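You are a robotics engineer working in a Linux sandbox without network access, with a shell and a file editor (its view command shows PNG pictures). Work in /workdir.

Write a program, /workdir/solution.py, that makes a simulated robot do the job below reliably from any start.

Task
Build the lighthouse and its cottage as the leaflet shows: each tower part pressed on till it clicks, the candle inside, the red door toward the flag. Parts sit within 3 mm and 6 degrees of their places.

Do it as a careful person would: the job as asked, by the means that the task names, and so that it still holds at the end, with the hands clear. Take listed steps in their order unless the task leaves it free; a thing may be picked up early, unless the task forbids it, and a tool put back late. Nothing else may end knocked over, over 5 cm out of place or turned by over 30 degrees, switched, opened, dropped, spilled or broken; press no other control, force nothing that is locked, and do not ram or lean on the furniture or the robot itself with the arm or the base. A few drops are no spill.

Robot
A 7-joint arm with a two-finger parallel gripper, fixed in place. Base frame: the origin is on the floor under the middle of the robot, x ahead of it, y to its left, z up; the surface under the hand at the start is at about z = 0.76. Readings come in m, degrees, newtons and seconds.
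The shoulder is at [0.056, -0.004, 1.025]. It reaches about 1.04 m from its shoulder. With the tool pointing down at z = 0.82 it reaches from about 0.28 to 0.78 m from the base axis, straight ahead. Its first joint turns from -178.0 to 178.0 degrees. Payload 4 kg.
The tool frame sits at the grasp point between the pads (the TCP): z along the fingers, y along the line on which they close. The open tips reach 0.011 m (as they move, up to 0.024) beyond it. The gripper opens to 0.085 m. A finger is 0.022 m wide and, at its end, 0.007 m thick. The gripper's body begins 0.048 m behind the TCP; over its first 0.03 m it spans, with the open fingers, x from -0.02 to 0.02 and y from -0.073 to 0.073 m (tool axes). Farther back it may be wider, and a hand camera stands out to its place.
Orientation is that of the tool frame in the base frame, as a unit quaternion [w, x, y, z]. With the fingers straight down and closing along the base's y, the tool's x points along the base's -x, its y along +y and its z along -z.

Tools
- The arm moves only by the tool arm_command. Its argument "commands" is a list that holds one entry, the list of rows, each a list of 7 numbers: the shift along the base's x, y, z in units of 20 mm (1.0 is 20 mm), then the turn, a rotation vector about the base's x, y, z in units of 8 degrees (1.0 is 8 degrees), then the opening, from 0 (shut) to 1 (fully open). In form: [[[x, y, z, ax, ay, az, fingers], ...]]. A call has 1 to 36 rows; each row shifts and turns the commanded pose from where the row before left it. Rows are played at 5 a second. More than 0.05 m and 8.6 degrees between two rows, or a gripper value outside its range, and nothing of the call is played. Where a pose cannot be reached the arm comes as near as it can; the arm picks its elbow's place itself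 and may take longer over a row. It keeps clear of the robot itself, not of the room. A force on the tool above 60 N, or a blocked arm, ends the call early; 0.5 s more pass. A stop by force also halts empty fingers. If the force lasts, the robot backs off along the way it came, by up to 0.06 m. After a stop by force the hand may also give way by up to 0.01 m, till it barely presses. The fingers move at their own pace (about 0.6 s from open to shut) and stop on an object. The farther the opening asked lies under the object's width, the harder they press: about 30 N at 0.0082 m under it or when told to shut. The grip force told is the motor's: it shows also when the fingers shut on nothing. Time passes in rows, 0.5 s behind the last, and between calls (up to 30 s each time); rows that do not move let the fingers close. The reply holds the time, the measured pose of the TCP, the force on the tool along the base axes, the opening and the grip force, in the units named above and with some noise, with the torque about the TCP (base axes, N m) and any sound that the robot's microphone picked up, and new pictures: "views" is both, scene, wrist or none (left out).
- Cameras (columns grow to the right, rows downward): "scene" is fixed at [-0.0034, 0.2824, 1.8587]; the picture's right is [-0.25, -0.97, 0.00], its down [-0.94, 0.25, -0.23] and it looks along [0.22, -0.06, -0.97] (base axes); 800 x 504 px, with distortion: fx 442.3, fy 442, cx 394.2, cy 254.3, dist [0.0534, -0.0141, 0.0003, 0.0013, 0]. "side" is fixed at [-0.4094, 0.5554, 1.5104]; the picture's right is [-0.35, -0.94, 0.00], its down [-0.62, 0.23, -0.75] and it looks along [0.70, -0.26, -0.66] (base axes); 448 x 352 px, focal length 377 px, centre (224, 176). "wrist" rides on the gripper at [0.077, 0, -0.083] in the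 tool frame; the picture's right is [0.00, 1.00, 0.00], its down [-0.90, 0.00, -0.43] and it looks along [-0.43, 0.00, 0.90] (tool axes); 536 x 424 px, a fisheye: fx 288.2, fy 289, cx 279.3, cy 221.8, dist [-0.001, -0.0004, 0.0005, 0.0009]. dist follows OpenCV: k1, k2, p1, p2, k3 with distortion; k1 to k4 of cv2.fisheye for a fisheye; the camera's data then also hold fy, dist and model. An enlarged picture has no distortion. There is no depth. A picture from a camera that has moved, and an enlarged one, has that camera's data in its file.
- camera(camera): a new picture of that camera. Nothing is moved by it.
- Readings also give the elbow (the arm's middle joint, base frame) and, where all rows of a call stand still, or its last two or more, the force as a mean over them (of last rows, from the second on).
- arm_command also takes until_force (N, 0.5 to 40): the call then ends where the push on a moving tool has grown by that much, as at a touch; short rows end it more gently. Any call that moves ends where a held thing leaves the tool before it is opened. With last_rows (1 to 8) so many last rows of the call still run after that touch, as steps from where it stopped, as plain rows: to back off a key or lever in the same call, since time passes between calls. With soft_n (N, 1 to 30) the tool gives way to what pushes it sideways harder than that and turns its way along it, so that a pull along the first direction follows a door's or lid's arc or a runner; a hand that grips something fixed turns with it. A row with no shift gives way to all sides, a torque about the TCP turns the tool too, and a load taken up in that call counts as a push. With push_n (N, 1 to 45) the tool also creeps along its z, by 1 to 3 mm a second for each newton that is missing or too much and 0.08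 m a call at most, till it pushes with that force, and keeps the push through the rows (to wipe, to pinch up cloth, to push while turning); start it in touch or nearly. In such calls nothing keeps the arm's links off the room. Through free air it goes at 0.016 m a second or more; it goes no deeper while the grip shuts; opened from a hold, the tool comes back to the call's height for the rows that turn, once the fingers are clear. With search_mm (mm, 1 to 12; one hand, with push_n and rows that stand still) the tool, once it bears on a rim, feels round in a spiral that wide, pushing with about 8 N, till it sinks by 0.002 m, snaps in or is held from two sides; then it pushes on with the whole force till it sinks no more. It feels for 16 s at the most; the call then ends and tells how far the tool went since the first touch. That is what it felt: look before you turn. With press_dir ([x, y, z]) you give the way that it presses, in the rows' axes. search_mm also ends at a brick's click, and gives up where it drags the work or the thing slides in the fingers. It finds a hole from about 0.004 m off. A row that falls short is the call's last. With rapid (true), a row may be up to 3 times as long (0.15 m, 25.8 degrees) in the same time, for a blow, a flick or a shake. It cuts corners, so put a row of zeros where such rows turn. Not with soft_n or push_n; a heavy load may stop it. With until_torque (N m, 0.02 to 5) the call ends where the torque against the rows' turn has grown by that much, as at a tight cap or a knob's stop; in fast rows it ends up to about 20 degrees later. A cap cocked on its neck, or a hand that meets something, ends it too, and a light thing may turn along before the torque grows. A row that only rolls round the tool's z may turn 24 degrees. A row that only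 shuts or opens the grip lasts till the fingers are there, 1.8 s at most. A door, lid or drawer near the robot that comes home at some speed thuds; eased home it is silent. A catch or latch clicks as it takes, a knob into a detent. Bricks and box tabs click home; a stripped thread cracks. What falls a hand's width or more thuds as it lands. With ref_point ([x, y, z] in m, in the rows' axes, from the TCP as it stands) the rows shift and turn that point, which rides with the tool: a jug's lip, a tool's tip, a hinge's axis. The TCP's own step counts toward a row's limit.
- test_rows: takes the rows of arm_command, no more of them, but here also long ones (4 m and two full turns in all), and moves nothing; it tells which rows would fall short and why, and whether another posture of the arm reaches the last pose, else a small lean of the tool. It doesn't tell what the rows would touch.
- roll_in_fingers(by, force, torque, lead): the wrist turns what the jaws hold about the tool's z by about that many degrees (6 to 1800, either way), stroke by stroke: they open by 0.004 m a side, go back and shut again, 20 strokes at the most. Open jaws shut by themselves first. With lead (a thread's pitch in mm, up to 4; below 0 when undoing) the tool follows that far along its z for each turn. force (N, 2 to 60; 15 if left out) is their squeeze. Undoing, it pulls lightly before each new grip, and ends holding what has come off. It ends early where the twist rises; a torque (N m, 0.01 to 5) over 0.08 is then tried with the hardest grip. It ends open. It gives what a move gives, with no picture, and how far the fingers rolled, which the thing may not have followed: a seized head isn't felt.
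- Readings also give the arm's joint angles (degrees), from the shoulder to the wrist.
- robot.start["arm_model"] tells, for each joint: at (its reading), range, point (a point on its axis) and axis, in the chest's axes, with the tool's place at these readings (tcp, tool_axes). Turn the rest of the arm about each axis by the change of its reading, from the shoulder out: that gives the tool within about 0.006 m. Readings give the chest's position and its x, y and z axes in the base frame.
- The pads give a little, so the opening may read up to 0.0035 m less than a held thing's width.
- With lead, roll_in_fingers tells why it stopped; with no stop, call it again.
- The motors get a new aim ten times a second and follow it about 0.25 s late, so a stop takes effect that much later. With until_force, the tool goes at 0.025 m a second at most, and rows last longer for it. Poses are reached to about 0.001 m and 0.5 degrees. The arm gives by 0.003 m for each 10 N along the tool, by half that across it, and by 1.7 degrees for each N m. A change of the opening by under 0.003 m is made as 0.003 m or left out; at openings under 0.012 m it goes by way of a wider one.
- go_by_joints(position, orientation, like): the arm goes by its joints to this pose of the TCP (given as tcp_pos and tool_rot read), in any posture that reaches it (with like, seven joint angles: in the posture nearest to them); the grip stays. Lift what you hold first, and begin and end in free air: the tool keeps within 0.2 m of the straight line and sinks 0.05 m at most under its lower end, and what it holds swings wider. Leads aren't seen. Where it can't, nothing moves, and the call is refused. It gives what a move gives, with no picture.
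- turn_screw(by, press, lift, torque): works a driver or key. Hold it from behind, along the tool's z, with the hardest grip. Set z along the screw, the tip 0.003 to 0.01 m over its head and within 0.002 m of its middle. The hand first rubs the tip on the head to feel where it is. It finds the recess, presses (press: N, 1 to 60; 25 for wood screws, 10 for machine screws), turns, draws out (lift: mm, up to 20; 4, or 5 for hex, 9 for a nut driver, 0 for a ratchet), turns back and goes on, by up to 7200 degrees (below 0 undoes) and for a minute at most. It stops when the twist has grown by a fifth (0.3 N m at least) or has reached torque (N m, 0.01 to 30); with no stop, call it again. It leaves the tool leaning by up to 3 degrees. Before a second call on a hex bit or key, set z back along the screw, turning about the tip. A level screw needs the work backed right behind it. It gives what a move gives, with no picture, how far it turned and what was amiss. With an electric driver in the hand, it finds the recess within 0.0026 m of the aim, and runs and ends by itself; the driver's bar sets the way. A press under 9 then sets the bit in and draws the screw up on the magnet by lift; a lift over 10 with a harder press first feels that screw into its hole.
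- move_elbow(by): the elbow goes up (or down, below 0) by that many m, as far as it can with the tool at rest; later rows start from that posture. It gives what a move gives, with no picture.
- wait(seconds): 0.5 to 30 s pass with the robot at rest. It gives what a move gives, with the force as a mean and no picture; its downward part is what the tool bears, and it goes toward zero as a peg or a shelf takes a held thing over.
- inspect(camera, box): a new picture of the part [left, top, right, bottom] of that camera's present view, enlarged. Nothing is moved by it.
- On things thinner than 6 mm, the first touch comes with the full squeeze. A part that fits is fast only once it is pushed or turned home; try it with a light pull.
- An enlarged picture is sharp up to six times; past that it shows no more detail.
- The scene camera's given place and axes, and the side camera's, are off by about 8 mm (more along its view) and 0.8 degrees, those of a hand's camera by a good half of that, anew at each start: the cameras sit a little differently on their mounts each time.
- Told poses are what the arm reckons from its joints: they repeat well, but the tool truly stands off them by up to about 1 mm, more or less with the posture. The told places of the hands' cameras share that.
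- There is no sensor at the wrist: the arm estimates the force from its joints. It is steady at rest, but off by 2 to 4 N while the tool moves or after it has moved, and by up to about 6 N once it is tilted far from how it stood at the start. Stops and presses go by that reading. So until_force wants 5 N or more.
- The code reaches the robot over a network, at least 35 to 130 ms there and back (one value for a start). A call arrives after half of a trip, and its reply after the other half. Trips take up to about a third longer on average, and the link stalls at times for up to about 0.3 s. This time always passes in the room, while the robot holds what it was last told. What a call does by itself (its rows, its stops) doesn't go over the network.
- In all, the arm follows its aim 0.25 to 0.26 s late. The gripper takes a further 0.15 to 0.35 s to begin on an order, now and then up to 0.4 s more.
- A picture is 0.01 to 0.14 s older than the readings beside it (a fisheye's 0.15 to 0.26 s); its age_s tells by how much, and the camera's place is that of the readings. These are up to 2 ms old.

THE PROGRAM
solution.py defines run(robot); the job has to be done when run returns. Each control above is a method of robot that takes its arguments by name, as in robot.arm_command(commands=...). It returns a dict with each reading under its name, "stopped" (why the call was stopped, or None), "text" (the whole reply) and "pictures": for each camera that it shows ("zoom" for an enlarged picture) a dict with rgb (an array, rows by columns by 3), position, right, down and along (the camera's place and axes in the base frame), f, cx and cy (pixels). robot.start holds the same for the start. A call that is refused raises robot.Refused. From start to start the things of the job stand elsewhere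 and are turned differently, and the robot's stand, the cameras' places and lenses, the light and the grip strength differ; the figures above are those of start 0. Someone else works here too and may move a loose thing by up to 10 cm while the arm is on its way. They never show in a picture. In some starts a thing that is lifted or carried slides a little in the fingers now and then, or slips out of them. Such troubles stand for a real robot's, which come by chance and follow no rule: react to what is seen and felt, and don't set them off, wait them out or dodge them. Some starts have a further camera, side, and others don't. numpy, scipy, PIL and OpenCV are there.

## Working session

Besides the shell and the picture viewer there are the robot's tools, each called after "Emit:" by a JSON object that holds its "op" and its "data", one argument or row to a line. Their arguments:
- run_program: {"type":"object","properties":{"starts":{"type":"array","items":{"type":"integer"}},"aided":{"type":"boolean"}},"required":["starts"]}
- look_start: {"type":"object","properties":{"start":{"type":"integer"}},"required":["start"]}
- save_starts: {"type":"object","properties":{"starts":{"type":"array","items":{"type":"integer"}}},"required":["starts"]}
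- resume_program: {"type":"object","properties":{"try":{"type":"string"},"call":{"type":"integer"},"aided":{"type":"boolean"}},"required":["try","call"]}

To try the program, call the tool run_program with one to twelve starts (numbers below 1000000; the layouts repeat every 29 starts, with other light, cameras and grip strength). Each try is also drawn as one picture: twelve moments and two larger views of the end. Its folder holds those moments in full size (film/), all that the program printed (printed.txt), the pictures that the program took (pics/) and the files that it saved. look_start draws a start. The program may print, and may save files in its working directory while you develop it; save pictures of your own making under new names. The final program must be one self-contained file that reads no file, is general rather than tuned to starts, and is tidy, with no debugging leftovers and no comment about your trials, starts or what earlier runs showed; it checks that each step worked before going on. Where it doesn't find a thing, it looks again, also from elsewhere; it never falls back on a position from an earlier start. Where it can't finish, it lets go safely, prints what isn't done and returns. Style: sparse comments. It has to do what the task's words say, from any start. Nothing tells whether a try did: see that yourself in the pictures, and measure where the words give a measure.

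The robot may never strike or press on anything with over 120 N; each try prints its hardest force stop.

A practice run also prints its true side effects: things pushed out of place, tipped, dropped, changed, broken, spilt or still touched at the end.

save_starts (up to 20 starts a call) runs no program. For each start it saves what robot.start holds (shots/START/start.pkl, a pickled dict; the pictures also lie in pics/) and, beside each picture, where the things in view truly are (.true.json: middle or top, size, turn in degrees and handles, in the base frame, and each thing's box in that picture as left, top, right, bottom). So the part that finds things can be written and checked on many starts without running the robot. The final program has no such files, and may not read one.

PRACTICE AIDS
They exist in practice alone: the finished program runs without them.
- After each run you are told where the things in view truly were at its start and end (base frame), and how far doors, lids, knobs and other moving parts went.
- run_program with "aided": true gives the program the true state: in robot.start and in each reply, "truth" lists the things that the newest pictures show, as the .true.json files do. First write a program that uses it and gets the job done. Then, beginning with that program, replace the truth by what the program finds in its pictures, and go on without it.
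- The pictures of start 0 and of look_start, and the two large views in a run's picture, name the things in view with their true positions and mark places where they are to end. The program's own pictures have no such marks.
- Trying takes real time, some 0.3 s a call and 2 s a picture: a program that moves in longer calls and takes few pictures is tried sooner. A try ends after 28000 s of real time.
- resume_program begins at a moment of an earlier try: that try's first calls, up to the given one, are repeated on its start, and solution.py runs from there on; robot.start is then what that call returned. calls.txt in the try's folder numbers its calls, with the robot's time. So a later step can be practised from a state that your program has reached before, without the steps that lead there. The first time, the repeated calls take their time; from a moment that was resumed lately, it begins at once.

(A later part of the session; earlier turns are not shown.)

```bash
cd /workdir && cat src/a_geom.py src/b_parts.py src/c_vision.py
```

```text
"""Builds the toy lighthouse of the leaflet, guided by the hand camera."""
import contextlib
import functools
import itertools

import cv2
import numpy as np
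from scipy.ndimage import map_coordinates
from scipy.optimize import least_squares
from scipy.spatial import ConvexHull
from scipy.spatial.transform import Rotation

MM = 0.001
X, Y, Z = np.eye(3)


# ---------------------------------------------------------------- geometry

def unit(v):
    v = np.asarray(v, float)
    return v / np.maximum(np.linalg.norm(v, axis=-1, keepdims=True), 1e-12)


def spin(vector):
    return cv2.Rodrigues(np.asarray(vector, float))[0]


def turn(axis, degrees):
    return spin(unit(axis) * np.radians(degrees))


def rotvec(R):
    return Rotation.from_matrix(R).as_rotvec()


def angle(a, b):
    return float(np.degrees(np.arccos(np.clip(unit(a) @ unit(b), -1, 1))))


def swing(a, b):
    """The shortest turn that takes direction a to direction b."""
    axis = np.cross(a, b)
    if np.linalg.norm(axis) < 1e-9:
        axis = np.cross(a, X if abs(a[0]) < 0.9 else Y)
    return turn(axis, angle(a, b))


def heading(v):
    return float(np.degrees(np.arctan2(v[1], v[0])))


def wrap(degrees, period=360):
    return (degrees + period / 2) % period - period / 2


def level(v):
    return np.array([v[0], v[1], 0.0])


class Pose:
    def __init__(self, R=None, p=(0, 0, 0)):
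        self.R = np.eye(3) if R is None else np.array(R, float)
        self.p = np.array(p, float)

    def __matmul__(self, other):
        return Pose(self.R @ other.R, self.R @ other.p + self.p)

    def __call__(self, points):
        return np.asarray(points, float) @ self.R.T + self.p

    def into(self, points):
        return (np.asarray(points, float) - self.p) @ self.R

    def inv(self):
        return Pose(self.R.T, -self.R.T @ self.p)

    def shifted(self, v):
        return Pose(self.R, self.p + v)

    def turned(self, R, about):
        return Pose(R @ self.R, about + R @ (self.p - about))

    def toward(self, other, share):
        return Pose(spin(rotvec(other.R @ self.R.T) * share) @ self.R, self.p + (other.p - self.p) * share)

    def apart(self, other):
        return (float(np.linalg.norm(other.p - self.p)),
                float(np.degrees(np.linalg.norm(rotvec(other.R @ self.R.T)))))


class Cone:
    """A solid frustum on an axis along z."""

    def __init__(self, at, r0, z0, r1, z1):
        self.at, self.r0, self.z0, self.z1 = np.array([*at, 0.0]), r0, z0, z1
        self.slope = (r1 - r0) / (z1 - z0)

    def distance(self, points):
        x, y, z = (points - self.at).T
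        side = (np.hypot(x, y) - self.r0 - self.slope * (np.clip(z, self.z0, self.z1) - self.z0))
        side = side / np.hypot(1, self.slope)
        ends = np.maximum(self.z0 - z, z - self.z1)
        return np.where((side > 0) & (ends > 0), np.hypot(side, ends), np.maximum(side, ends))

    def hides(self, points, eye, slack):
        p, d = points - self.at, eye - points
        dz = np.where(np.abs(d[:, 2]) < 1e-9, 1e-9, d[:, 2])
        trim = min(slack, (self.z1 - self.z0) / 4)
        a, b = (self.z0 + trim - p[:, 2]) / dz, (self.z1 - trim - p[:, 2]) / dz
        first, last = np.maximum(np.minimum(a, b), 0), np.minimum(np.maximum(a, b), 1)
        r, dr = self.r0 - slack + self.slope * (p[:, 2] - self.z0), self.slope * dz
        A = d[:, 0] ** 2 + d[:, 1] ** 2 - dr ** 2
        B = p[:, 0] * d[:, 0] + p[:, 1] * d[:, 1] - r * dr
        C = p[:, 0] ** 2 + p[:, 1] ** 2 - r ** 2
        t = np.stack([first, last, np.clip(-B / np.maximum(A, 1e-12), first, last)])
        return (first < last) & ((A * t + 2 * B) * t + C < 0).any(0)

    def outline(self, eye):
        """The two lines along which the side turns away from the eye."""
        e = eye - self.at
        cosine = (self.r0 + self.slope * (e[2] - self.z0)) / max(np.hypot(e[0], e[1]), 1e-9)
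        if abs(cosine) > 0.97:
            return []
        r1 = self.r0 + self.slope * (self.z1 - self.z0)
        sides = np.arctan2(e[1], e[0]) + np.array([-1, 1]) * np.arccos(cosine)
        outs = [np.array([np.cos(a), np.sin(a), 0]) for a in sides]
        return [(self.at + o * self.r0 + Z * self.z0, self.at + o * r1 + Z * self.z1) for o in outs]


class Block:
    """A convex solid with flat faces."""

    def __init__(self, corners):
        self.corners = np.array(corners, float)
        self.hull = ConvexHull(self.corners)
        planes = np.unique(self.hull.equations.round(7), axis=0)
        self.normals, self.offsets = planes[:, :3], planes[:, 3]

    def distance(self, points):
        return (points @ self.normals.T + self.offsets).max(1)

    def hides(self, points, eye, slack):
        out = points @ self.normals.T + self.offsets + slack
        rate = (eye - points) @ self.normals.T
        t = -out / np.where(np.abs(rate) < 1e-12, 1e-12, rate)
        return np.where(rate < 0, t, 0).max(1).clip(0) < np.where(rate >= 0, t, 1).min(1).clip(None, 1)

    def creases(self):
        hull = self.hull
        for i, (face, near) in enumerate(zip(hull.simplices, hull.neighbors)):
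            for k, j in enumerate(near):
                if j > i and hull.equations[i, :3] @ hull.equations[j, :3] < 0.99:
                    yield self.corners[np.delete(face, k)]


def box(xs, ys, zs):
    return np.array(list(itertools.product(xs, ys, zs)), float)


def along(a, b, step):
    n = max(1, int(np.linalg.norm(b - a) / step))
    return a + np.outer((np.arange(n) + 0.5) / n, b - a), np.tile(unit(b - a), (n, 1))


def fill(triangle, step):
    n = int(max(np.linalg.norm(triangle - np.roll(triangle, 1, 0), axis=1)) / step) + 1
    return np.array([(i, j, n - i - j) for i in range(n + 1) for j in range(n + 1 - i)]) / n @ triangle


def thinned(points, size):
    return np.unique(np.round(points / size), axis=0, return_index=True)[1]


def circle(n):
    a = np.arange(n) * 2 * np.pi / n
    return np.stack([np.cos(a), np.sin(a), 0 * a], 1)


class Shape:
    """Solids, edges and coloured surface points of a thing. It is described in mm and kept in m."""

    def __init__(self, step=1.5, clear=False):
        self.step, self.clear = step * MM, clear
        self.solids = []
        self.points, self.tangents = np.zeros((0, 3)), np.zeros((0, 3))
        self.skin, self.colours = np.zeros((0, 3)), np.zeros(0, str)

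    def _edge(self, points, tangents):
        self.points, self.tangents = np.vstack([self.points, points]), np.vstack([self.tangents, tangents])

    def cover(self, points, colour):
        self.skin = np.vstack([self.skin, points])
        self.colours = np.append(self.colours, [colour] * len(points))
        return self

    def ring(self, r, z, at=(0, 0)):
        out = circle(max(12, int(2 * np.pi * r * MM / self.step)))
        self._edge((out * r + [*at, z]) * MM, np.cross(Z, out))
        return self

    def lathe(self, profile, colour="", at=(0, 0), rings=None):
        """A turned body; profile holds (radius, height) from below, rings the places with a sharp edge."""
        for i in range(len(profile)) if rings is None else rings:
            self.ring(*profile[i], at)
        closed = np.array([(0, profile[0][1]), *profile, (0, profile[-1][1])], float) * MM
        for a, b in zip(closed, closed[1:]):
            if b[1] > a[1]:
                self.solids.append(Cone(np.array(at) * MM, *a, *b))
            for r, z in np.linspace(a, b, int(np.linalg.norm(b - a) / (2.5 * self.step)) + 1, endpoint=False):
                out = circle(int(2 * np.pi * r / (2.5 * self.step)) + 3)
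                self.cover(out * r + [at[0] * MM, at[1] * MM, z], colour)
        return self

    def block(self, corners, colour="", edges=True):
        solid = Block(np.array(corners, float) * MM)
        self.solids.append(solid)
        for a, b in solid.creases() if edges else ():
            self._edge(*along(a, b, self.step))
        points = np.vstack([solid.corners] + [fill(solid.corners[f], 2 * self.step) for f in solid.hull.simplices])
        kept = np.union1d(np.arange(len(solid.corners)), thinned(points, 3 * self.step))
        return self.cover(points[kept], colour)

    def line(self, *corners):
        corners = np.array(corners, float) * MM
        for a, b in zip(corners, corners[1:]):
            self._edge(*along(a, b, self.step))
        return self

    def middle(self):
        return (self.skin.min(0) + self.skin.max(0)) / 2

    def radius(self):
        return float(np.linalg.norm(self.skin - self.middle, axis=1).max())

    def edges(self, eye):
        lines = [along(a, b, self.step) for s in self.solids if isinstance(s, Cone)
                 for a, b in s.outline(eye) if np.linalg.norm(b - a) > 1.713 * self.step]
        return (np.vstack([self.points] + [p for p, _ in lines]),
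                np.vstack([self.tangents] + [t for _, t in lines]))

    def hides(self, points, eye, slack=0.15 * MM):
        hidden = np.zeros(len(points), bool)
        for solid in () if self.clear else self.solids:
            hidden |= solid.hides(points, eye, slack)
        return hidden

    def distance(self, points):
        return np.min([solid.distance(points) for solid in self.solids], 0)


class Group(Shape):
    """Shapes that are fixed to each other; members holds (shape, pose)."""

    def __init__(self, members):
        super().__init__()
        self.members = members
        for shape, pose in members:
            self.skin, self.colours = np.vstack([self.skin, pose(shape.skin)]), np.append(self.colours, shape.colours)

    def edges(self, eye):
        found = [(pose, *shape.edges(pose.into(eye))) for shape, pose in self.members]
        return np.vstack([pose(p) for pose, p, _ in found]), np.vstack([t @ pose.R.T for pose, _, t in found])

    def hides(self, points, eye, slack=0.15 * MM):
        return np.any([shape.hides(pose.into(points), pose.into(eye), slack) for shape, pose in self.members], 0)


# ---------------------------------------------------------------- the things (mm)

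BOARD_TOP, GRASS = 9 * MM, 30 * MM
TOWER_AT, COTTAGE_AT, FLAG_AT = (-49.5, 12.65), (47.9, 6.7), (17.8, -49.5)


def island_shape():
    shape = Shape().lathe([(34.05, 0), (34.05, 3.6), (24.7, 3.6), (24.7, 9.2), (23.2, 11)], "white", TOWER_AT)
    for side in (-15, 15):
        shape.lathe([(4, 0), (4, 7.3), (2.65, 9.5)], at=(COTTAGE_AT[0] + side, COTTAGE_AT[1]))
    return shape.ring(4.15, 0, FLAG_AT)


def shore_shape():
    rim = circle(24)
    return Shape(6).block([*(rim * [128, 93, 0] - Z * 30), *(rim * [120, 85, 0] - Z * 8), *(rim * [106, 74, 0])],
                          edges=False)


def board_on_cloth():
    shape = Shape(8).block(box([-135, 135], [-120, 120], [-9, 0]))
    points = box(np.arange(-160, 161, 20), np.arange(-145, 146, 20.7), [0])
    out = (np.abs(points[:, :2]) - [135, 120]).max(1)
    return shape.cover(points[out < -10] * MM, "wood").cover(points[out > 10] * MM, "cloth")


def storey_shape(r, colour):
    return Shape().lathe([(r, 0), (r - 2, 32), (r - 6.2, 32), (r - 6.2, 37.5), (r - 7.7, 39)], colour).ring(r - 4, 0)


def cottage_shape():
    shape = Shape().block(box([-28, 28], [-20, 20], [0, 30]), "white")
    for x in (-1, 1):
        shape.lathe([(3.8, 30), (3.8, 35.5), (2.3, 37)], at=(15 * x, 0)).ring(4.2, 0, (15 * x, 0))
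        for y in (-20.1, 20.1):
            shape.line(*[(x * u, y, z) for u, z in ((13, 11.4), (21, 11.4), (21, 21.8), (13, 21.8), (13, 11.4))])
    return shape


def roof_shape():
    shape = Shape().block([*box([-30.2, 30.2], [-22, 22], [0, 8.4]), (-30.2, 0, 25.8), (30.2, 0, 25.8)], "navy")
    return shape.ring(4.2, 0, (-15, 0)).ring(4.2, 0, (15, 0))


def flag_shape():
    shape = Shape(1.2).lathe([(2.6, 0), (3.8, 1.3), (3.8, 16.6)], rings=[0])
    shape.lathe([(6.5, 16.6), (6.5, 46.8), (3.2, 51.2), (3.2, 89.5)], "white", rings=[0, 1])
    shape.lathe([(3.2, 89.5), (4.8, 92), (4.8, 96.2), (1.5, 99)], rings=[0, 3])
    pennant = [(3, 67.2), (34.2, 77.4), (3, 87.5)]
    return shape.block([(x, y, z) for x, z in pennant for y in (-1, 1)], "yellow")


def gallery_shape():
    shape = Shape().lathe([(21, 0), (29, 9.2), (29, 17.4), (17.1, 17.4), (17.1, 24)], "navy", rings=[0, 1, 2, 4])
    return shape.ring(16, 25.2).ring(12.5, 24).ring(17, 0)


def candle_shape():
    shape = Shape(1).lathe([(12.1, 0), (12.1, 19.4)], "cream", rings=[1]).ring(12.15, 0.7)
    return shape.lathe([(2, 19.4), (4.5, 25), (1.1, 33)], "yellow", rings=[1])


def lantern_shape():
    return Shape(clear=True).lathe([(20.9, 0), (20.9, 38.4)]).ring(20.9, 3.1).ring(20.9, 35).ring(17.7, 38.4)


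def dome_shape():
    shape = Shape().lathe([(25.7, 0), (25.7, 11), (3.3, 28)], "red", rings=[0, 1]).ring(21.3, 0)
    return shape.lathe([(3, 28), (4.8, 31.3), (4.8, 34.8), (1, 38.3)], rings=[1, 2])


ISLAND, SHORE = island_shape(), shore_shape()
BOARD = Shape(10).block(box([-137, 137], [-122, 122], [-40, 0]))
BOARD_ON_CLOTH = board_on_cloth()
HOLDER = Shape().block(box([-20, 20], [-20, 20], [0, 22])).ring(4.4, 22)


class Part:
    """One piece of the kit.

    seat: its pose on the island; entry: how far it slides on; period: the turn after which it looks the same.
    bands: (width, bottom, top, directions) where the pads can take it.
    rests: (tip about x, tip about y) in which it can lie, the usual one first. marks: points of its dark patches.
    press_gap: for a part that clicks, the opening at which the finger tips bear on its top.
    """

    def __init__(self, name, shape, colour, at, height, entry, bands, rests, period=0, marks=None, press_gap=None):
        self.name, self.shape, self.colour, self.bands = name, shape, colour, bands
        self.seat, self.entry = Pose(None, np.array([*at, height]) * MM), entry * MM
        self.rests = [turn(Y, about_y) @ turn(X, about_x) for about_x, about_y in rests]
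        self.period, self.marks, self.press_gap, self.clicks = period, marks, press_gap, press_gap is not None
        self.round, self.stands = period <= 90, rests[0] == (0, 0)
        self.steepest = 15 if self.stands else 75
        self.pose, self.last_at = None, None
        self.placed = self.staged = self.clicked = self.handled = False
        self.presses = 0
        self.views, self.not_at, self.failed = [], [], []

    def lose(self):
        self.last_at, self.pose = self.pose.p, None

    def look(self, R):
        """Numbers that are the same for turns that give the same outline."""
        across = np.outer(R[:, 0], R[:, 0]).ravel() if self.stands else R[:, 0]
        return np.r_[R[:, 2], across * (not self.round)]

    def turns(self, thorough):
        """The ways in which it may lie on the table, also leaning on an edge."""
        rests = self.rests if thorough or not self.stands else self.rests[:1]
        yaws = [turn(Z, yaw) for yaw in np.linspace(0, 360, 2 * int(350 * self.shape.radius) + 2, endpoint=False)]
        turns = [yaw @ rest for rest in rests for yaw in yaws]
        if self.stands and (thorough or self.round):
< truncated lines 382-393 >
...("flag", flag_shape(), "white", FLAG_AT, -16.6, 16.6,
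             [(13, 17, 47, finely), (6.4, 52, 66, finely), (7.6, 1, 16, finely), (9.6, 90, 98, finely)],
             [(90, 10), (-90, 10)], 360),
        Part("roof", roof_shape(), "navy", COTTAGE_AT, 30, 7, [(60.4, 0, 20, (90, 270)), (44, 0, 8.4, (0, 180))],
             [(0, 0), (142, 0), (90, 0), (0, 90)], 180)]
    for i, name in enumerate(("large white storey", "large red storey", "small white storey", "small red storey")):
        r, colour = 29 - 2 * i, name.split()[1]
        pane = box([r - 0.9], [-2, 0, 2], [14, 16.5, 19]) * MM
        windows = np.vstack([pane @ turn(Z, yaw) for yaw in range(0, 360, 90)]) if colour == "white" else None
        parts.append(Part(name, storey_shape(r, colour), colour, TOWER_AT, 4 + 32 * i, 7, [(2 * r - 2, 6, 32, around)],
                          [(0, 0), (93.6, 0), (180, 0)], 90 if colour == "white" else 0, windows, 0))
    return parts + [
        Part("gallery", gallery_shape(), "navy", TOWER_AT, 132, 7, [(58, 9, 18, around)],
             [(0, 0), (180, 0), (90, 0), (45, 0), (150, 0)], press_gap=22),
        Part("candle", candle_shape(), "cream", TOWER_AT, 150, 7, [(24, 0, 19, around)], [(0, 0), (90, 0)]),
        Part("lantern", lantern_shape(), "", TOWER_AT, 150, 7, [(42, 8, 38, around)], [(0, 0), (90, 0)], press_gap=31),
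        Part("dome", dome_shape(), "red", TOWER_AT, 181, 7, [(51.4, 0, 11, around)],
             [(0, 0), (133, 0), (90, 0)], press_gap=0)]


# ---------------------------------------------------------------- the hand (mm, tool frame)

OPEN = 0.085
CAMERA = Pose([[0, -0.9026, -0.4305], [1, 0, 0], [0, -0.4305, 0.9026]], (0.077, 0, -0.083))


def tip_reach(gap):
    """How far the finger tips stand beyond the TCP at this opening."""
    return np.sqrt(0.0575 ** 2 - (gap / 2 - 0.0055) ** 2) - 0.033


@functools.lru_cache(maxsize=None)
def hand_shape(gap):
    half, tip = gap / 2, tip_reach(gap * MM) / MM
    shape = Shape(1.3)
    for side in ([1, 1, 1], [1, -1, 1]):
        shape.block(box([-11, 11], [half, half + 7], [tip - 38, tip]) * side, "finger", False)
        shape.block(box([-7.5, 7.5], [half + 7, half + 13.5], [tip - 45, tip - 6]) * side, "finger", False)
    shape.step = 2.5 * MM
    for side in ([1, 1, 1], [1, -1, 1]):
        knee = box([-13.5, 13.5], [half + 1.5, half + 14], [tip - 39, tip - 48])
        shape.block(np.vstack([knee, box([-19.5, 19.5], [7, 19], [-78])]) * side, "link", False)
        elbow = box([-11, 11], [half + 12, half + 32], [tip - 46, tip - 58])
        shape.block(np.vstack([elbow, box([-11, 11], [35, 59 + gap / 9], [-82 - gap / 9])]) * side, "link", False)
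    return shape.block([*box([-16, 16], [-18, 18], [-48]), *box([-31, 31], [-37, 37], [-82])], "link", False)


def hand(gap):
    return hand_shape(round(gap / MM))


def wrist_points():
    shape = Shape(4).lathe([(38, -350), (38, -82)])
    shape.block([*box([54, 84], [-13, 13], [-117, -83]), *box([30, 40], [-6, 6], [-120])])
    return shape.block(box([30, 67], [-42, 42], [-162, -128])).block(box([-51, -30], [-15, 15], [-119, -79])).skin


WRIST = wrist_points()


@functools.lru_cache(maxsize=None)
def hand_cloud(gap):
    """Points on the hand at an opening in mm, and the berth that each should keep."""
    shape = hand_shape(gap)
    berth = np.r_[np.where(shape.colours == "finger", 0, 2 * MM), np.full(len(WRIST), 6 * MM)]
    return np.vstack([shape.skin, WRIST]), berth


# ---------------------------------------------------------------- seeing

# log(red / green), log(blue / green) and how far a shade may stray from them
HUES = {"grass": (-0.27, -0.72, 0.2), "cloth": (-1.1, 0.67, 0.55), "wood": (0.21, -0.45, 0.2),
        "white": (0.03, -0.08, 0.15), "cream": (0.1, -0.3, 0.18), "red": (1.3, -0.15, 0.65),
        "navy": (-0.1, 0.45, 0.3), "yellow": (0.27, -1.3, 0.55)}
BINS = 8


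class View:
    """An undistorted picture with the place of its camera and, for the hand camera, of the tool."""

    def __init__(self, picture, tool=None, gap=None, mount=None):
        self.rgb = picture["rgb"]
        self.size = np.array(self.rgb.shape[1::-1])
        self.f, self.centre = picture["f"], np.array([picture["cx"], picture["cy"]])
        self.told = Pose(np.stack([picture[k] for k in ("right", "down", "along")], 1), picture["position"])
        self.pose, self.tool, self.gap = self.told, tool, gap
        if mount is not None:
            self.correct(mount)
        lab = cv2.GaussianBlur(cv2.cvtColor(self.rgb.astype(np.float32) / 255, cv2.COLOR_RGB2Lab), (0, 0), 0.9)
        self.gx, self.gy = cv2.Sobel(lab, -1, 1, 0, scale=1 / 8), cv2.Sobel(lab, -1, 0, 1, scale=1 / 8)
        self.noise = float(np.median(np.sqrt((self.gx ** 2 + self.gy ** 2).sum(2))))

    def tints(self):
        """How well each pixel suits each colour, in the order of HUES."""
        r, g, b = np.log(cv2.GaussianBlur(self.rgb.astype(np.float32), (0, 0), 1) + 8).transpose(2, 0, 1)
        return np.stack([np.exp(-(((r - g - u) ** 2 + (b - g - v) ** 2) / spread ** 2) ** 2)
                         for u, v, spread in HUES.values()])

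    def strokes(self):
        """The strength of edges at each pixel, by their direction."""
        xx, xy, yy = ((a * b).sum(2) for a, b in ((self.gx, self.gx), (self.gx, self.gy), (self.gy, self.gy)))
        turns = np.arange(BINS, dtype=np.float32) * np.pi / BINS
        across = np.sqrt(np.abs([xx * c * c + 2 * xy * c * s + yy * s * s for c, s in zip(np.cos(turns), np.sin(turns))]))
        return self.strength(across, np.roll(across, BINS // 2, 0))

    def layers(self, reach):
        """Strokes spread over reach pixels, then the tints; the picture's rim stands for what is unseen."""
        disc = cv2.getStructuringElement(cv2.MORPH_ELLIPSE, (2 * int(0.6 * reach + 0.5) + 1,) * 2)
        spread = np.stack([cv2.GaussianBlur(cv2.dilate(s, disc), (0, 0), 0.5 * reach) for s in self.strokes])
        layers = np.concatenate([spread - 0.5 * spread.mean(0), self.tints])
        layers[:, [0, -1]] = layers[:, :, [0, -1]] = 0.2
        return layers

    def pixels(self, points):
        """Rows and columns, kept inside the picture."""
        uv = np.clip(self.project(points) + 0.5, 0, self.size - 1).astype(int)
        return uv[..., 1], uv[..., 0]

    def tint(self, colour, points):
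        return self.tints[list(HUES).index(colour)][self.pixels(points)] * self.holds(self.project(points))

    def correct(self, mount):
        self.pose = self.tool @ mount @ self.tool.inv() @ self.told

    def project(self, points):
        q = self.pose.into(points)
        return q[..., :2] / np.maximum(q[..., 2:], 1e-3) * self.f + self.centre

    def holds(self, uv, margin=3):
        return ((uv > margin) & (uv < self.size - 1 - margin)).all(-1)

    def on_level(self, uv, z):
        xy = (np.asarray(uv, float) - self.centre) / self.f
        rays = np.concatenate([xy, np.ones_like(xy[..., :1])], -1) @ self.pose.R.T
        return self.pose.p + rays * (z - self.pose.p[2]) / np.minimum(rays[..., 2:], -1e-3)

    def scale(self, point):
        """Pixels to a metre at that point."""
        return self.f / np.linalg.norm(point - self.pose.p)

    def covered(self, points, others=()):
        hidden = ~self.holds(self.project(points))
        bodies = list(others) + ([(hand(self.gap), self.tool)] if self.tool else [])
        for shape, pose in bodies:
            hidden |= shape.hides(pose.into(points), pose.into(self.pose.p), -0.3 * MM)
        return hidden

    def contrast(self, uv, normals):
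        """How steeply the colour changes across and along each line."""
        where = uv.astype(np.float32)
        gx, gy = (cv2.remap(g, where, None, cv2.INTER_LINEAR) for g in (self.gx, self.gy))
        nx, ny = normals[..., :1], normals[..., 1:]
        return np.linalg.norm(gx * nx + gy * ny, axis=-1), np.linalg.norm(gy * nx - gx * ny, axis=-1)

    def strength(self, across, lengthwise):
        net = np.maximum(across - 2 * lengthwise - 1.5 * self.noise, 0)
        return net / (net + 2)

    def edges_near(self, uv, normals, reach):
        steps = np.arange(-reach - 1, reach + 2)
        across, lengthwise = self.contrast(uv[:, None] + steps[:, None] * normals[:, None], normals[:, None])
        before, here, after = across[:, :-2], across[:, 1:-1], across[:, 2:]
        fine = 0.5 * (before - after) / np.minimum(before - 2 * here + after, -1e-6)
        peak = (here > before) & (here >= after)
        return steps[1:-1] + fine.clip(-0.5, 0.5), self.strength(here, lengthwise[:, 1:-1]) * peak


@functools.lru_cache(maxsize=None)
def some(count, most):
    return np.random.default_rng(0).permutation(count)[:most]


def facing_edges(shape, pose, view, most=None):
    """The edge points on the camera's side of a shape, with their normals in the picture."""
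    eye = pose.into(view.pose.p)
    points, tangents = shape.edges(eye)
    if most:
        points, tangents = (a[some(len(a), most)] for a in (points, tangents))
    seen = ~shape.hides(points, eye)
    points, tangents = pose(points[seen]), tangents[seen] @ pose.R.T
    return points, unit(view.project(points + 1e-4 * tangents) - view.project(points))[:, ::-1] * [1, -1]


def facing_skin(shape, pose, view, most):
    """The coloured points on the camera's side of a shape, with their places in HUES."""
    painted = np.flatnonzero(shape.colours != "")
    painted = painted[some(len(painted), most)]
    painted = painted[~shape.hides(shape.skin[painted], pose.into(view.pose.p))]
    return pose(shape.skin[painted]), np.array([list(HUES).index(c) for c in shape.colours[painted]], int)


def in_sight(shape, pose, view, others=()):
    """The share of a shape's near side that the view shows."""
    points = facing_edges(shape, pose, view, 200)[0]
    return float(np.mean(~view.covered(points, others))) if len(points) else 0.0


def trace(shape, pose, view, others=()):
    """The edge points of a shape that the view should show, with their pixels and normals."""
    points, normals = facing_edges(shape, pose, view)
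    seen = ~view.covered(points, others)
    return points[seen], view.project(points[seen]), normals[seen]


class Match:
    """The picture's edges near those of a placed shape, and how they shift as the shape moves."""

    def __init__(self, shape, pose, view, blur, others=()):
        self.view = view
        self.points, uv, normals = trace(shape, pose, view, others)
        self.blur = max(0.8, blur * view.scale(pose.p))
        self.offsets = self.strengths = np.zeros((0, 1))
        if len(uv):
            self.offsets, self.strengths = view.edges_near(uv, normals, int(3 * self.blur) + 1)
        q = view.pose.into(self.points)
        self.pull = np.c_[normals, -(normals * q[:, :2]).sum(1) / q[:, 2]] * view.f / q[:, 2:] @ view.pose.R.T

    def jacobian(self, about):
        return np.c_[np.cross(self.points - about, self.pull), self.pull]

    def pair(self, moved=0.0):
        """For each point the offset of its likely edge, and the trust in it."""
        near = self.strengths * np.exp(-0.5 * ((self.offsets - np.reshape(moved, (-1, 1))) / self.blur) ** 2)
        total = near.sum(1)
        return (near * self.offsets).sum(1) / (total + 1e-9), total / (total + 0.1)


def solve(matches, jacobians, stiffness, offset):
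    """The step that lays the shapes' edges on the pictures' edges, held back by a prior."""
    step = np.zeros(len(offset))
    for _ in range(4):
        H, b = np.diag(stiffness), -stiffness * offset
        for match, J in zip(matches, jacobians):
            aim, trust = match.pair(J @ step)
            weighted = J.T * trust * 0.2 / match.blur ** 2
            H, b = H + weighted @ J, b + weighted @ aim
        step = np.linalg.solve(H, b)
    return step


def stiffness_of(tilt, yaw, shift, rise):
    return 1 / np.array([*np.radians([tilt, tilt, yaw]), shift * MM, shift * MM, rise * MM]) ** 2


FREE = stiffness_of(15, 15, 10, 10)
FLAT = stiffness_of(0.01, 10, 10, 1)


def fit(shape, pose, views, blurs, stiffness=FREE, others=()):
    """Refines a pose from coarse to fine; blurs are in mm."""
    start = pose
    for blur in blurs:
        about = pose(shape.middle)
        matches = [Match(shape, pose, view, blur * MM, others) for view in views]
        offset = np.r_[rotvec(pose.R @ start.R.T), about - start(shape.middle)]
        step = solve(matches, [m.jacobian(about) for m in matches], stiffness, offset)
        pose = pose.turned(spin(step[:3]), about).shifted(step[3:])
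    return pose


def edge_score(shape, pose, views, others=(), blur=0.2):
    trust = np.concatenate([Match(shape, pose, view, blur * MM, others).pair()[1] for view in views])
    return float(trust.sum() / (len(trust) + 5))


def colour_score(shape, pose, views, others=()):
    suits = []
    for view in views:
        points, hues = facing_skin(shape, pose, view, 400)
        suits += list(view.tints[(hues, *view.pixels(points))][~view.covered(points, others)])
    return float(np.mean(suits)) if suits else 1.0


def standing(shape, R):
    """The pose with that turn whose lowest point is at height 0 and whose axis has its middle over the origin."""
    return Pose(R, -level(R[:, 2] * shape.middle[2]) - Z * (shape.skin @ R[2]).min())


def search(shape, turns, places, views, reach, tile=0.07):
    """Tries a shape standing in every turn at every place.
    Gives (score, pose), best first: one for each turn and tile of the table."""
    if not len(places):
        return []
    layers = [view.layers(reach * view.scale(places.mean(0))) for view in views]
    stands = [standing(shape, R) for R in turns]
    tiles = np.unique(np.round((places - places.mean(0))[:, :2] / tile), axis=0, return_inverse=True)[1].ravel()
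    found = []
    for group in (places[tiles == i] for i in range(tiles.max() + 1)):
        centre = group.mean(0)
        for stand in stands if len(group) > 4 else ():
            pose, scores = stand.shifted(centre), 0
            for view, layer in zip(views, layers):
                points, normals = facing_edges(shape, pose, view, 130)
                bins = np.round(np.arctan2(normals[:, 1], normals[:, 0]) * BINS / np.pi).astype(int) % BINS
                skin, hues = facing_skin(shape, pose, view, 60)
                weights = np.r_[np.full(len(bins), 1 / (len(bins) + 3)), np.full(len(hues), 0.5 / (len(hues) + 1))]
                rows, columns = view.pixels(np.vstack([points, skin]) + (group - centre)[:, None])
                scores = scores + layer[np.r_[bins, BINS + hues], rows, columns] @ weights
            found.append((scores.max() / len(views), stand.shifted(group[scores.argmax()])))
    return sorted(found, key=lambda f: -f[0])


def grid(centre, half, step):
    steps = np.arange(-int(half / step), int(half / step) + 1) * step
    return centre + np.stack(np.meshgrid(steps, steps, [0.0], indexing="ij"), -1).reshape(-1, 3)
```

```bash
cd /workdir && sed -n 105,130p src/b_parts.py; cat src/e_arm.py src/f_world.py src/h_move.py
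```

```text
        """Numbers that are the same for turns that give the same outline."""
        across = np.outer(R[:, 0], R[:, 0]).ravel() if self.stands else R[:, 0]
        return np.r_[R[:, 2], across * (not self.round)]

    def turns(self, thorough):
        """The ways in which it may lie on the table, also leaning on an edge."""
        rests = self.rests if thorough or not self.stands else self.rests[:1]
        yaws = [turn(Z, yaw) for yaw in np.linspace(0, 360, 2 * int(350 * self.shape.radius) + 2, endpoint=False)]
        turns = [yaw @ rest for rest in rests for yaw in yaws]
        if self.stands and (thorough or self.round):
            turns += [turn(axis, 20) @ yaw for axis in circle(8) for yaw in yaws]
        return [turns[i] for i in thinned(np.array([self.look(R) for R in turns]), 0.013)]


def kit():
    """The parts in the leaflet's order."""
    around, finely = range(0, 360, 15), range(0, 360, 5)
    door = box([-3, 0, 3], [-20.1], [5, 9, 13]) * MM
    parts = [
        Part("cottage", cottage_shape(), "white", COTTAGE_AT, 0, 9.5, [(40, 0, 30, (0, 180)), (56, 0, 30, (90, 270))],
             [(0, 0), (90, 0), (0, 90), (165, 0)], 360, door),
        Part("flag", flag_shape(), "white", FLAG_AT, -16.6, 16.6,
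             [(13, 17, 47, finely), (6.4, 52, 66, finely), (7.6, 1, 16, finely), (9.6, 90, 98, finely)],
             [(90, 10), (-90, 10)], 360),
        Part("roof", roof_shape(), "navy", COTTAGE_AT, 30, 7, [(60.4, 0, 20, (90, 270)), (44, 0, 8.4, (0, 180))],
             [(0, 0), (142, 0), (90, 0), (0, 90)], 180)]


# ---------------------------------------------------------------- the arm

SPAN = 0.732
JOINT_STIFFNESS = np.array([1150, 1150, 1150, 1150, 575, 575, 575])  # N m / rad


class Trouble(Exception):
    """A step did not go as planned."""


class Kinematics:
    def __init__(self, start):
        model = start["arm_model"]
        chest = Pose(np.array(start["chest axes"]).T, start["chest position"])
        self.zero, self.limits = np.radians(model["at"]), np.radians(model["range"])
        self.points, self.axes = chest(model["point"]), unit(np.array(model["axis"]) @ chest.R.T)
        self.tool = told_pose(start)

    def forward(self, q):
        R, p = np.eye(3), np.zeros(3)
        points, axes = np.zeros((7, 3)), np.zeros((7, 3))
        for i in range(7):
            points[i], axes[i] = R @ self.points[i] + p, R @ self.axes[i]
            R = R @ spin(self.axes[i] * (q[i] - self.zero[i]))
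            p = points[i] - R @ self.points[i]
        tool = Pose(R, p) @ self.tool
        return tool, np.vstack([np.cross(axes, tool.p - points).T, 0.2 * axes.T])

    def descend(self, pose, q):
        low, high = self.limits.T + np.radians([[5, 5, 5, 8, 5, 4, 8], [-5, -5, -5, -5, -5, -4, -8]])
        for i in range(40):
            tool, J = self.forward(q)
            error = np.r_[pose.p - tool.p, 0.2 * cv2.Rodrigues(pose.R @ tool.R.T)[0][:, 0]]
            if np.linalg.norm(error) < 0.7 * MM:
                return q
            inverse = J.T @ np.linalg.inv(J @ J.T + 2e-4 * np.eye(6))
            upright = -0.3 * q * [0, 0, 1, 0, 0, 0, 0] * (i < 6)
            step = inverse @ error + upright - inverse @ (J @ upright)
            q = np.clip(q + step / max(1, np.abs(step).max() / 0.6), low, high)
        return None

    def wrist(self, tcp, direction):
        """Where the wrist is, seen from the shoulder."""
        return tcp - direction * np.linalg.norm(self.tool.p - self.points[5]) - self.points[1]

    def pulled_in(self, pose):
        wrist = self.wrist(pose.p, pose.R[:, 2])
        over = np.hypot(*wrist[:2]) - np.sqrt(max(SPAN ** 2 - wrist[2] ** 2, 0.01))
        return pose.shifted(-max(over, 0) * unit(level(wrist)))

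    def solve(self, pose):
        """Joint angles (degrees) with the elbow up that reach a pose, or None."""
        wrist = self.wrist(pose.p, pose.R[:, 2])
        if not 0.25 < np.linalg.norm(wrist) < SPAN:
            return None
        found = []
        for roll, bend in ((0, 60), (0, -50), (90, 50), (-90, 50)):
            q = np.radians([heading(wrist), 45, 0, 75, roll, bend, 0])
            for last in (0, 120, -120):
                trial = np.r_[q[:6], np.radians(last)]
                if self.forward(trial)[0].R[:, 0] @ pose.R[:, 0] > self.forward(q)[0].R[:, 0] @ pose.R[:, 0]:
                    q = trial
            q = self.descend(pose, q)
            if q is not None:
                found.append(np.degrees(q))
                if abs(found[-1][4]) < 60:
                    break
        return min(found, key=strain, default=None)


def strain(q):
    """How awkward a posture is: 0 is easy, 1 is near a joint's end."""
    over = [17 - q[1], abs(q[2]) - 30, 35 - q[3], q[3] - 125, abs(q[4]) - 70, abs(q[5]) - 100, abs(q[6]) - 110]
    return float(np.sum((np.maximum(over, 0) / [12, 60, 25, 15, 90, 15, 55]) ** 2))


def told_pose(reply):
    w, x, y, z = reply["tool_rot"]
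    return Pose(Rotation.from_quat([x, y, z, w]).as_matrix(), reply["tcp_pos"])


class Arm:
    """Moves the tool. Poses are those that the hand camera implies; drift is their offset from the told ones."""

    def __init__(self, robot):
        self.robot, self.model, self.lens = robot, Kinematics(robot.start), robot.start["pictures"]["wrist"]
        self.frame = np.array(self.lens["rgb"].shape[1::-1])
        self.mount, self.drift, self.snaps = Pose(), np.zeros(3), 0
        self.note(robot.start)
        self.aim, self.opening = self.told, min(self.gap, OPEN)

    def note(self, reply):
        self.told, self.gap = told_pose(reply), reply["finger_gap"]
        self.force, self.joints = np.array(reply["contact_force"]), np.array(reply["joint angles"])
        self.stopped = reply["stopped"]
        heard = str(reply.get("heard"))
        self.snaps += heard.count("snap") + heard.count("click") - heard.count("pop")

    @property
    def pose(self):
        return self.told.shifted(-self.drift)

    def rows(self, poses, pace, turn_pace):
        rows, last = [], self.aim
        for pose in poses:
            pose = pose.shifted(self.drift)
            shift, twist = pose.p - last.p, np.degrees(rotvec(pose.R @ last.R.T))
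            n = int(max(np.linalg.norm(shift) / pace, np.linalg.norm(twist) / turn_pace)) + 1
            rows += [[*map(float, shift / n / 0.02), *map(float, twist / n / 8), float(self.opening / OPEN)]] * n
            last = pose
        return rows

    def can_follow(self, poses):
        return "every row" in self.robot.test_rows(commands=[self.rows(poses, 1, 170)])["text"]

    def follow(self, poses, pace=0.02, pressing=False, **options):
        """Goes through the poses on straight lines; tells whether nothing stopped it."""
        rows = self.rows(poses, pace, 7.5)
        rows.append([0] * 6 + rows[0][6:])
        for i in range(0, len(rows), 36):
            self.note(self.robot.arm_command(commands=[rows[i:i + 36]], **options))
            if self.stopped:
                self.aim = self.told
                return False
        self.aim = poses[-1].shifted(self.drift)
        distance, degrees = self.aim.apart(self.told)
        if not pressing and (distance > 2.5 * MM or degrees > 1.2) and np.linalg.norm(self.force) < 7:
            self.aim = self.told
        return True

    def settle(self, pose, within=0.35 * MM):
        """Works off what the joints leave of a move, asking a little less each time."""
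        for count in range(7):
            error, twist = pose.p - self.pose.p, rotvec(pose.R @ self.pose.R.T)
            askew = np.linalg.norm(twist) > np.radians(0.5)
            if np.linalg.norm(error * [1, 1, 0.4]) < within + 0.05 * MM * count and not askew:
                break
            if not self.follow([Pose(spin(0.8 * askew * twist) @ self.aim.R, self.aim.p - self.drift + 0.8 * error)]):
                break

    def creep(self, way, length):
        """Goes on in a direction till something is in the way, aiming so little ahead that it is pushed only lightly."""
        aim, start, gone = self.aim.shifted(-self.drift), self.pose.p, 0
        while True:
            before, ahead = gone, min(gone + 0.007, length)
            self.follow([aim.shifted(way * ahead)], 0.0012, True)
            gone = (self.pose.p - start) @ way
            if ahead == length or gone < before + 0.003:
                return

    def push(self, pose, force):
        """Pushes straight down at a pose, by aiming as far off as the arm gives under that force."""
        J = self.model.forward(np.radians(self.joints))[1]
        give = -force * J @ (J[2] / JOINT_STIFFNESS)
        give[:3] -= force * 0.15 * MM * (Z + pose.R[:, 2] * pose.R[2, 2])
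        self.follow([Pose(spin(give[3:] / 0.2) @ pose.R, pose.p + give[:3])] * 3, 0.004, True)

    def ease_off(self):
        self.follow([self.pose], 0.008, True)

    def bear_down(self, snaps, most):
        """Pushes harder and harder till so many joints are fast; tells whether the fingers kept their footing."""
        start, gap, aside = self.pose, self.gap, np.zeros(3)
        for force in range(20, most + 1, 5):
            self.push(Pose(start.R, level(start.p - aside) + Z * self.pose.p[2]), force)
            aside += 0.5 * (self.pose.p - start.p)
            steady = self.pose.p[2] > start.p[2] - 0.0045 and abs(self.gap - gap) < 0.004
            if self.snaps >= snaps or not steady:
                break
        self.ease_off()
        return steady

    def feel_for_hole(self):
        """Pushes lightly and pulls to each side in turn, ever farther; tells whether the tool sank."""
        start = self.pose
        for step in range(18):
            self.push(start.shifted(turn(Z, 100 * step) @ X * 0.8 * MM * np.sqrt(step)), 8)
            if self.pose.p[2] < start.p[2] - 0.0017:
                break
        self.ease_off()
        return self.pose.p[2] < start.p[2] - 0.0017

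    def grip(self, opening):
        self.opening = float(np.clip(opening, 0, OPEN))
        self.note(self.robot.arm_command(commands=[[[0] * 6 + [self.opening / OPEN]] * 3]))

    def change_posture(self, pose):
        """Goes to a pose by the joints, in the plain posture, unless the robot refuses."""
        joints = self.model.solve(pose)
        x, y, z, w = Rotation.from_matrix(pose.R).as_quat().tolist()
        with contextlib.suppress(self.robot.Refused):
            if joints is not None:
                self.note(self.robot.go_by_joints(position=pose.p.tolist(), orientation=[w, x, y, z],
                                                  like=joints.tolist()))
                self.aim = self.told

    def picture(self, corners):
        view = View(self.robot.inspect(camera="wrist", box=[int(c) for c in corners])["pictures"]["zoom"])
        view.tool, view.gap = Pose(self.told.R, view.told.p - self.told.R @ CAMERA.p), self.gap
        view.correct(self.mount)
        self.drift = self.told.p - view.tool.p
        return view

    def look(self, point, half):
        """An enlarged picture from the hand camera that spans so far round a point."""
        v = (self.pose @ self.mount @ CAMERA).into(point)
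        centre = unit(v[:2]) * np.radians(angle(v, Z)) * self.lens["f"] + [self.lens["cx"], self.lens["cy"]]
        reach = min(np.arctan(half / np.linalg.norm(v)) * self.lens["f"], 170)
        centre = np.clip(centre, 60, self.frame - 60)
        return self.picture(np.r_[np.maximum(centre - reach, 0), np.minimum(centre + reach, self.frame)])

    def look_wide(self):
        return self.picture(np.tile(self.frame, 2) * [0.04, 0, 0.96, 0.71])


# ---------------------------------------------------------------- the table

CELL, CELLS = 0.01, 241


class World:
    """What is known of the table and the things on it."""

    def __init__(self):
        self.table, self.parts = 0.76, kit()
        self.island, self.holder, self.boards = None, None, []
        self.places = grid(Z * self.table, CELL * (CELLS // 2 + 0.1), CELL)
        self.cloth, self.bare = np.zeros((2, CELLS * CELLS), bool)
        self.top, self.clutter = np.ones((CELLS, CELLS), np.uint8), np.ones((CELLS, CELLS))

    def ground(self):
        bodies = [(BOARD, board) for board in self.boards] + [(HOLDER, self.holder)]
        return [body for body in bodies + [(SHORE, self.island), (ISLAND, self.island)] if body[1]]

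    def things(self, without=None):
        return [(part.shape, part.pose) for part in self.parts if part.pose and part is not without]

    def bodies(self, without=None):
        return self.ground() + self.things(without)

    def assembly(self):
        """The island with the parts that are in place."""
        return Group([(ISLAND, Pose())] + [(part.shape, part.seat) for part in self.parts if part.placed])

    def move_island(self, pose):
        self.island = Pose(turn(Z, heading(pose.R[:, 0])), pose.p)
        for part in self.parts:
            if part.placed:
                part.pose = self.island @ part.seat

    def misfit(self, part):
        """How far a part is from its seat: sideways, in height, in tilt and in turn."""
        pose = (self.island @ part.seat).inv() @ part.pose
        yaw = wrap(heading(pose.R[:, 0]), part.period) if part.period else 0
        return np.linalg.norm(pose.p[:2]), pose.p[2], angle(pose.R[:, 2], Z), abs(yaw)

    def at_seat(self, part):
        return np.linalg.norm(part.pose.p - self.island(part.seat.p)) < 0.02 and angle(part.pose.R[:, 2], Z) < 30

    def in_tower(self, part):
        return np.allclose(part.seat.p[:2] / MM, TOWER_AT) and self.at_seat(part)

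    def floor(self, points):
        """The likely height of the ground under each point."""
        on_island = SHORE.distance(self.island.into(points) * [1, 1, 0] - Z * MM) < 0
        return self.table + np.where(on_island, GRASS, 0.7 * BOARD_TOP)

    def map_table(self, views):
        """Finds the cloth's extent, and the large patches that show no cloth, wood or grass: the other things."""
        places = self.places
        for view in views:
            cloth, wood, grass = (view.tint(hue, places) > 0.6 for hue in ("cloth", "wood", "grass"))
            seen = cloth | wood | grass
            seen[seen] = ~view.covered(places[seen])
            self.cloth, self.bare = self.cloth | (seen & cloth), self.bare | seen
        self.bare |= self.room(places + Z * 0.006, self.ground(), 0.005) < 0.004
        cloth, strange = (cv2.medianBlur(m.reshape(CELLS, CELLS).astype(np.uint8), 3) for m in (self.cloth, ~self.bare))
        self.top = cv2.fillConvexPoly(0 * cloth, cv2.convexHull(cv2.findNonZero(cloth)), 1)
        middle = places[self.top.ravel() > 0].mean(0)
        in_front = (places - middle) @ unit(level(middle)) < 0
        strange &= self.top | ~in_front.reshape(CELLS, CELLS)
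        large = cv2.morphologyEx(strange, cv2.MORPH_OPEN, np.ones((7, 7)))
        for _ in range(3):
            large = strange & cv2.dilate(large, np.ones((3, 3)))
        outside, inside = (cv2.distanceTransform(m, cv2.DIST_L2, 5) for m in (1 - large, large))
        self.clutter = np.minimum(outside - inside + large - 0.5, CELLS) * CELL

    @staticmethod
    def read(chart, points):
        return map_coordinates(chart, points[:, :2].T / CELL + CELLS // 2, float, order=1, mode="nearest")

    def clear_of_clutter(self, points):
        """How far each point is from the other things on the table, which are low or lean back."""
        height = points[:, 2] - self.table
        return np.maximum(self.read(self.clutter, points) + 0.5 * np.maximum(height - 0.08, 0), height - 0.3)

    def open_table(self, points):
        near_top = cv2.dilate(self.top, np.ones((3, 3)))
        return (self.read(near_top, points) > 0.5) & (self.read(self.clutter, points) > -0.02)

    def room(self, points, bodies, reach=0.05, table=True):
        """How far each point is from the bodies and the table, up to reach."""
        room = np.minimum(points[:, 2] - self.table, reach) if table else np.full(len(points), reach)
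        for shape, pose in bodies:
            near = np.linalg.norm(points - pose(shape.middle), axis=1) < shape.radius + reach
            if near.any():
                room[near] = np.minimum(room[near], shape.distance(pose.into(points[near])))
        return room


# ---------------------------------------------------------------- getting about

DOWN = np.diag([1.0, -1, -1])
HOVER = 0.025


def hand_turn(direction, roll, at):
    """The tool's axes for fingers along direction; at roll 0 the camera is on the side away from the robot."""
    return swing(-Z, direction) @ turn(Z, heading(at) + roll) @ DOWN


def roll_of(pose):
    return wrap(heading(swing(pose.R[:, 2], -Z) @ pose.R[:, 0]) - heading(pose.p))


class Mover(Arm):
    """Takes the hand, and what it holds, round the known things."""

    def __init__(self, robot, world):
        super().__init__(robot)
        self.world, self.load = world, np.zeros((0, 3))

    def route(self, goal, floor, whole_turn):
        start = self.pose
        roll, rolled = roll_of(start), roll_of(goal) + whole_turn - roll_of(start)
        first, last = start.R[:, 2], goal.R[:, 2]
        n = int(max(start.apart(goal)[0] / 0.035, abs(rolled) / 14, angle(first, last) / 7)) + 1
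        poses = []
        for share in np.linspace(0, 1, n + 1):
            p = start.p + (goal.p - start.p) * share
            p[2] = max(p[2], floor)
            poses.append(self.model.pulled_in(Pose(hand_turn(unit(first + (last - first) * share),
                                                             roll + rolled * share, p), p)))
        return poses

    def berth(self, poses):
        points = hand_cloud(round(max(self.gap, self.opening) / MM))[0]
        points = np.vstack([points[thinned(points, 0.012)], self.load])
        points = np.vstack([pose(points) for pose in poses])
        return self.world.room(points, self.world.bodies()).min()

    def untwist(self):
        """Rises clear of everything and takes up the arm's plain posture."""
        shoulder = level(self.model.points[1])
        at = shoulder + 0.46 * unit(level(self.pose.p) - shoulder) + Z * (self.world.table + 0.4)
        self.follow([self.model.pulled_in(Pose(self.pose.R, level(self.pose.p) + Z * at[2]))], 0.03)
        if self.pose.p[2] > at[2] - 0.11:
            self.change_posture(Pose(hand_turn(-Z, 0, at), at))

    def find_way(self, goal):
        """The lowest clear way to a pose that the arm can follow, or None."""
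        low = min(self.pose.p[2], goal.p[2])
        for whole_turn in (0, -360 * np.sign(roll_of(goal) - roll_of(self.pose))):
            for floor in low + np.arange(0, 0.36, 0.02):
                poses = self.route(goal, floor, whole_turn)
                if self.berth(poses) >= 0.025:
                    break
            if self.can_follow(poses + [goal]):
                return poses + [goal]
        return None

    def travel(self, goal):
        if (self.joints[1] < 0 or abs(self.joints[2]) > 45 or abs(self.joints[4]) > 115) and not len(self.load):
            self.untwist()
        poses = self.find_way(goal)
        if not poses:
            self.untwist()
            poses = self.find_way(goal)
        if not poses:
            raise Trouble("the arm finds no way")
        if not self.follow(poses, 0.036):
            raise Trouble("the arm was stopped on its way")

    def vantage(self, point, distance, side=Z, roll=0):
        """A pose from which the camera sees a point from about that side, or None."""
        for pull, farther, extra in itertools.product((0, 0.15, -0.2, 0.3, -0.4, 0.45, 0.6, 0.8), (1, 1.25),
                                                      (0, 35, -35)):
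            back = unit(unit(side) - pull * unit(level(point)))
            R = hand_turn(-back, roll + extra, point) @ turn(Y, 12)
            pose = Pose(R, point + back * distance * farther - R @ CAMERA.p)
            joints = self.model.solve(pose)
            if joints is not None and strain(joints) < 0.5 and self.berth([pose]) > 0.025:
                return pose
        return None
```

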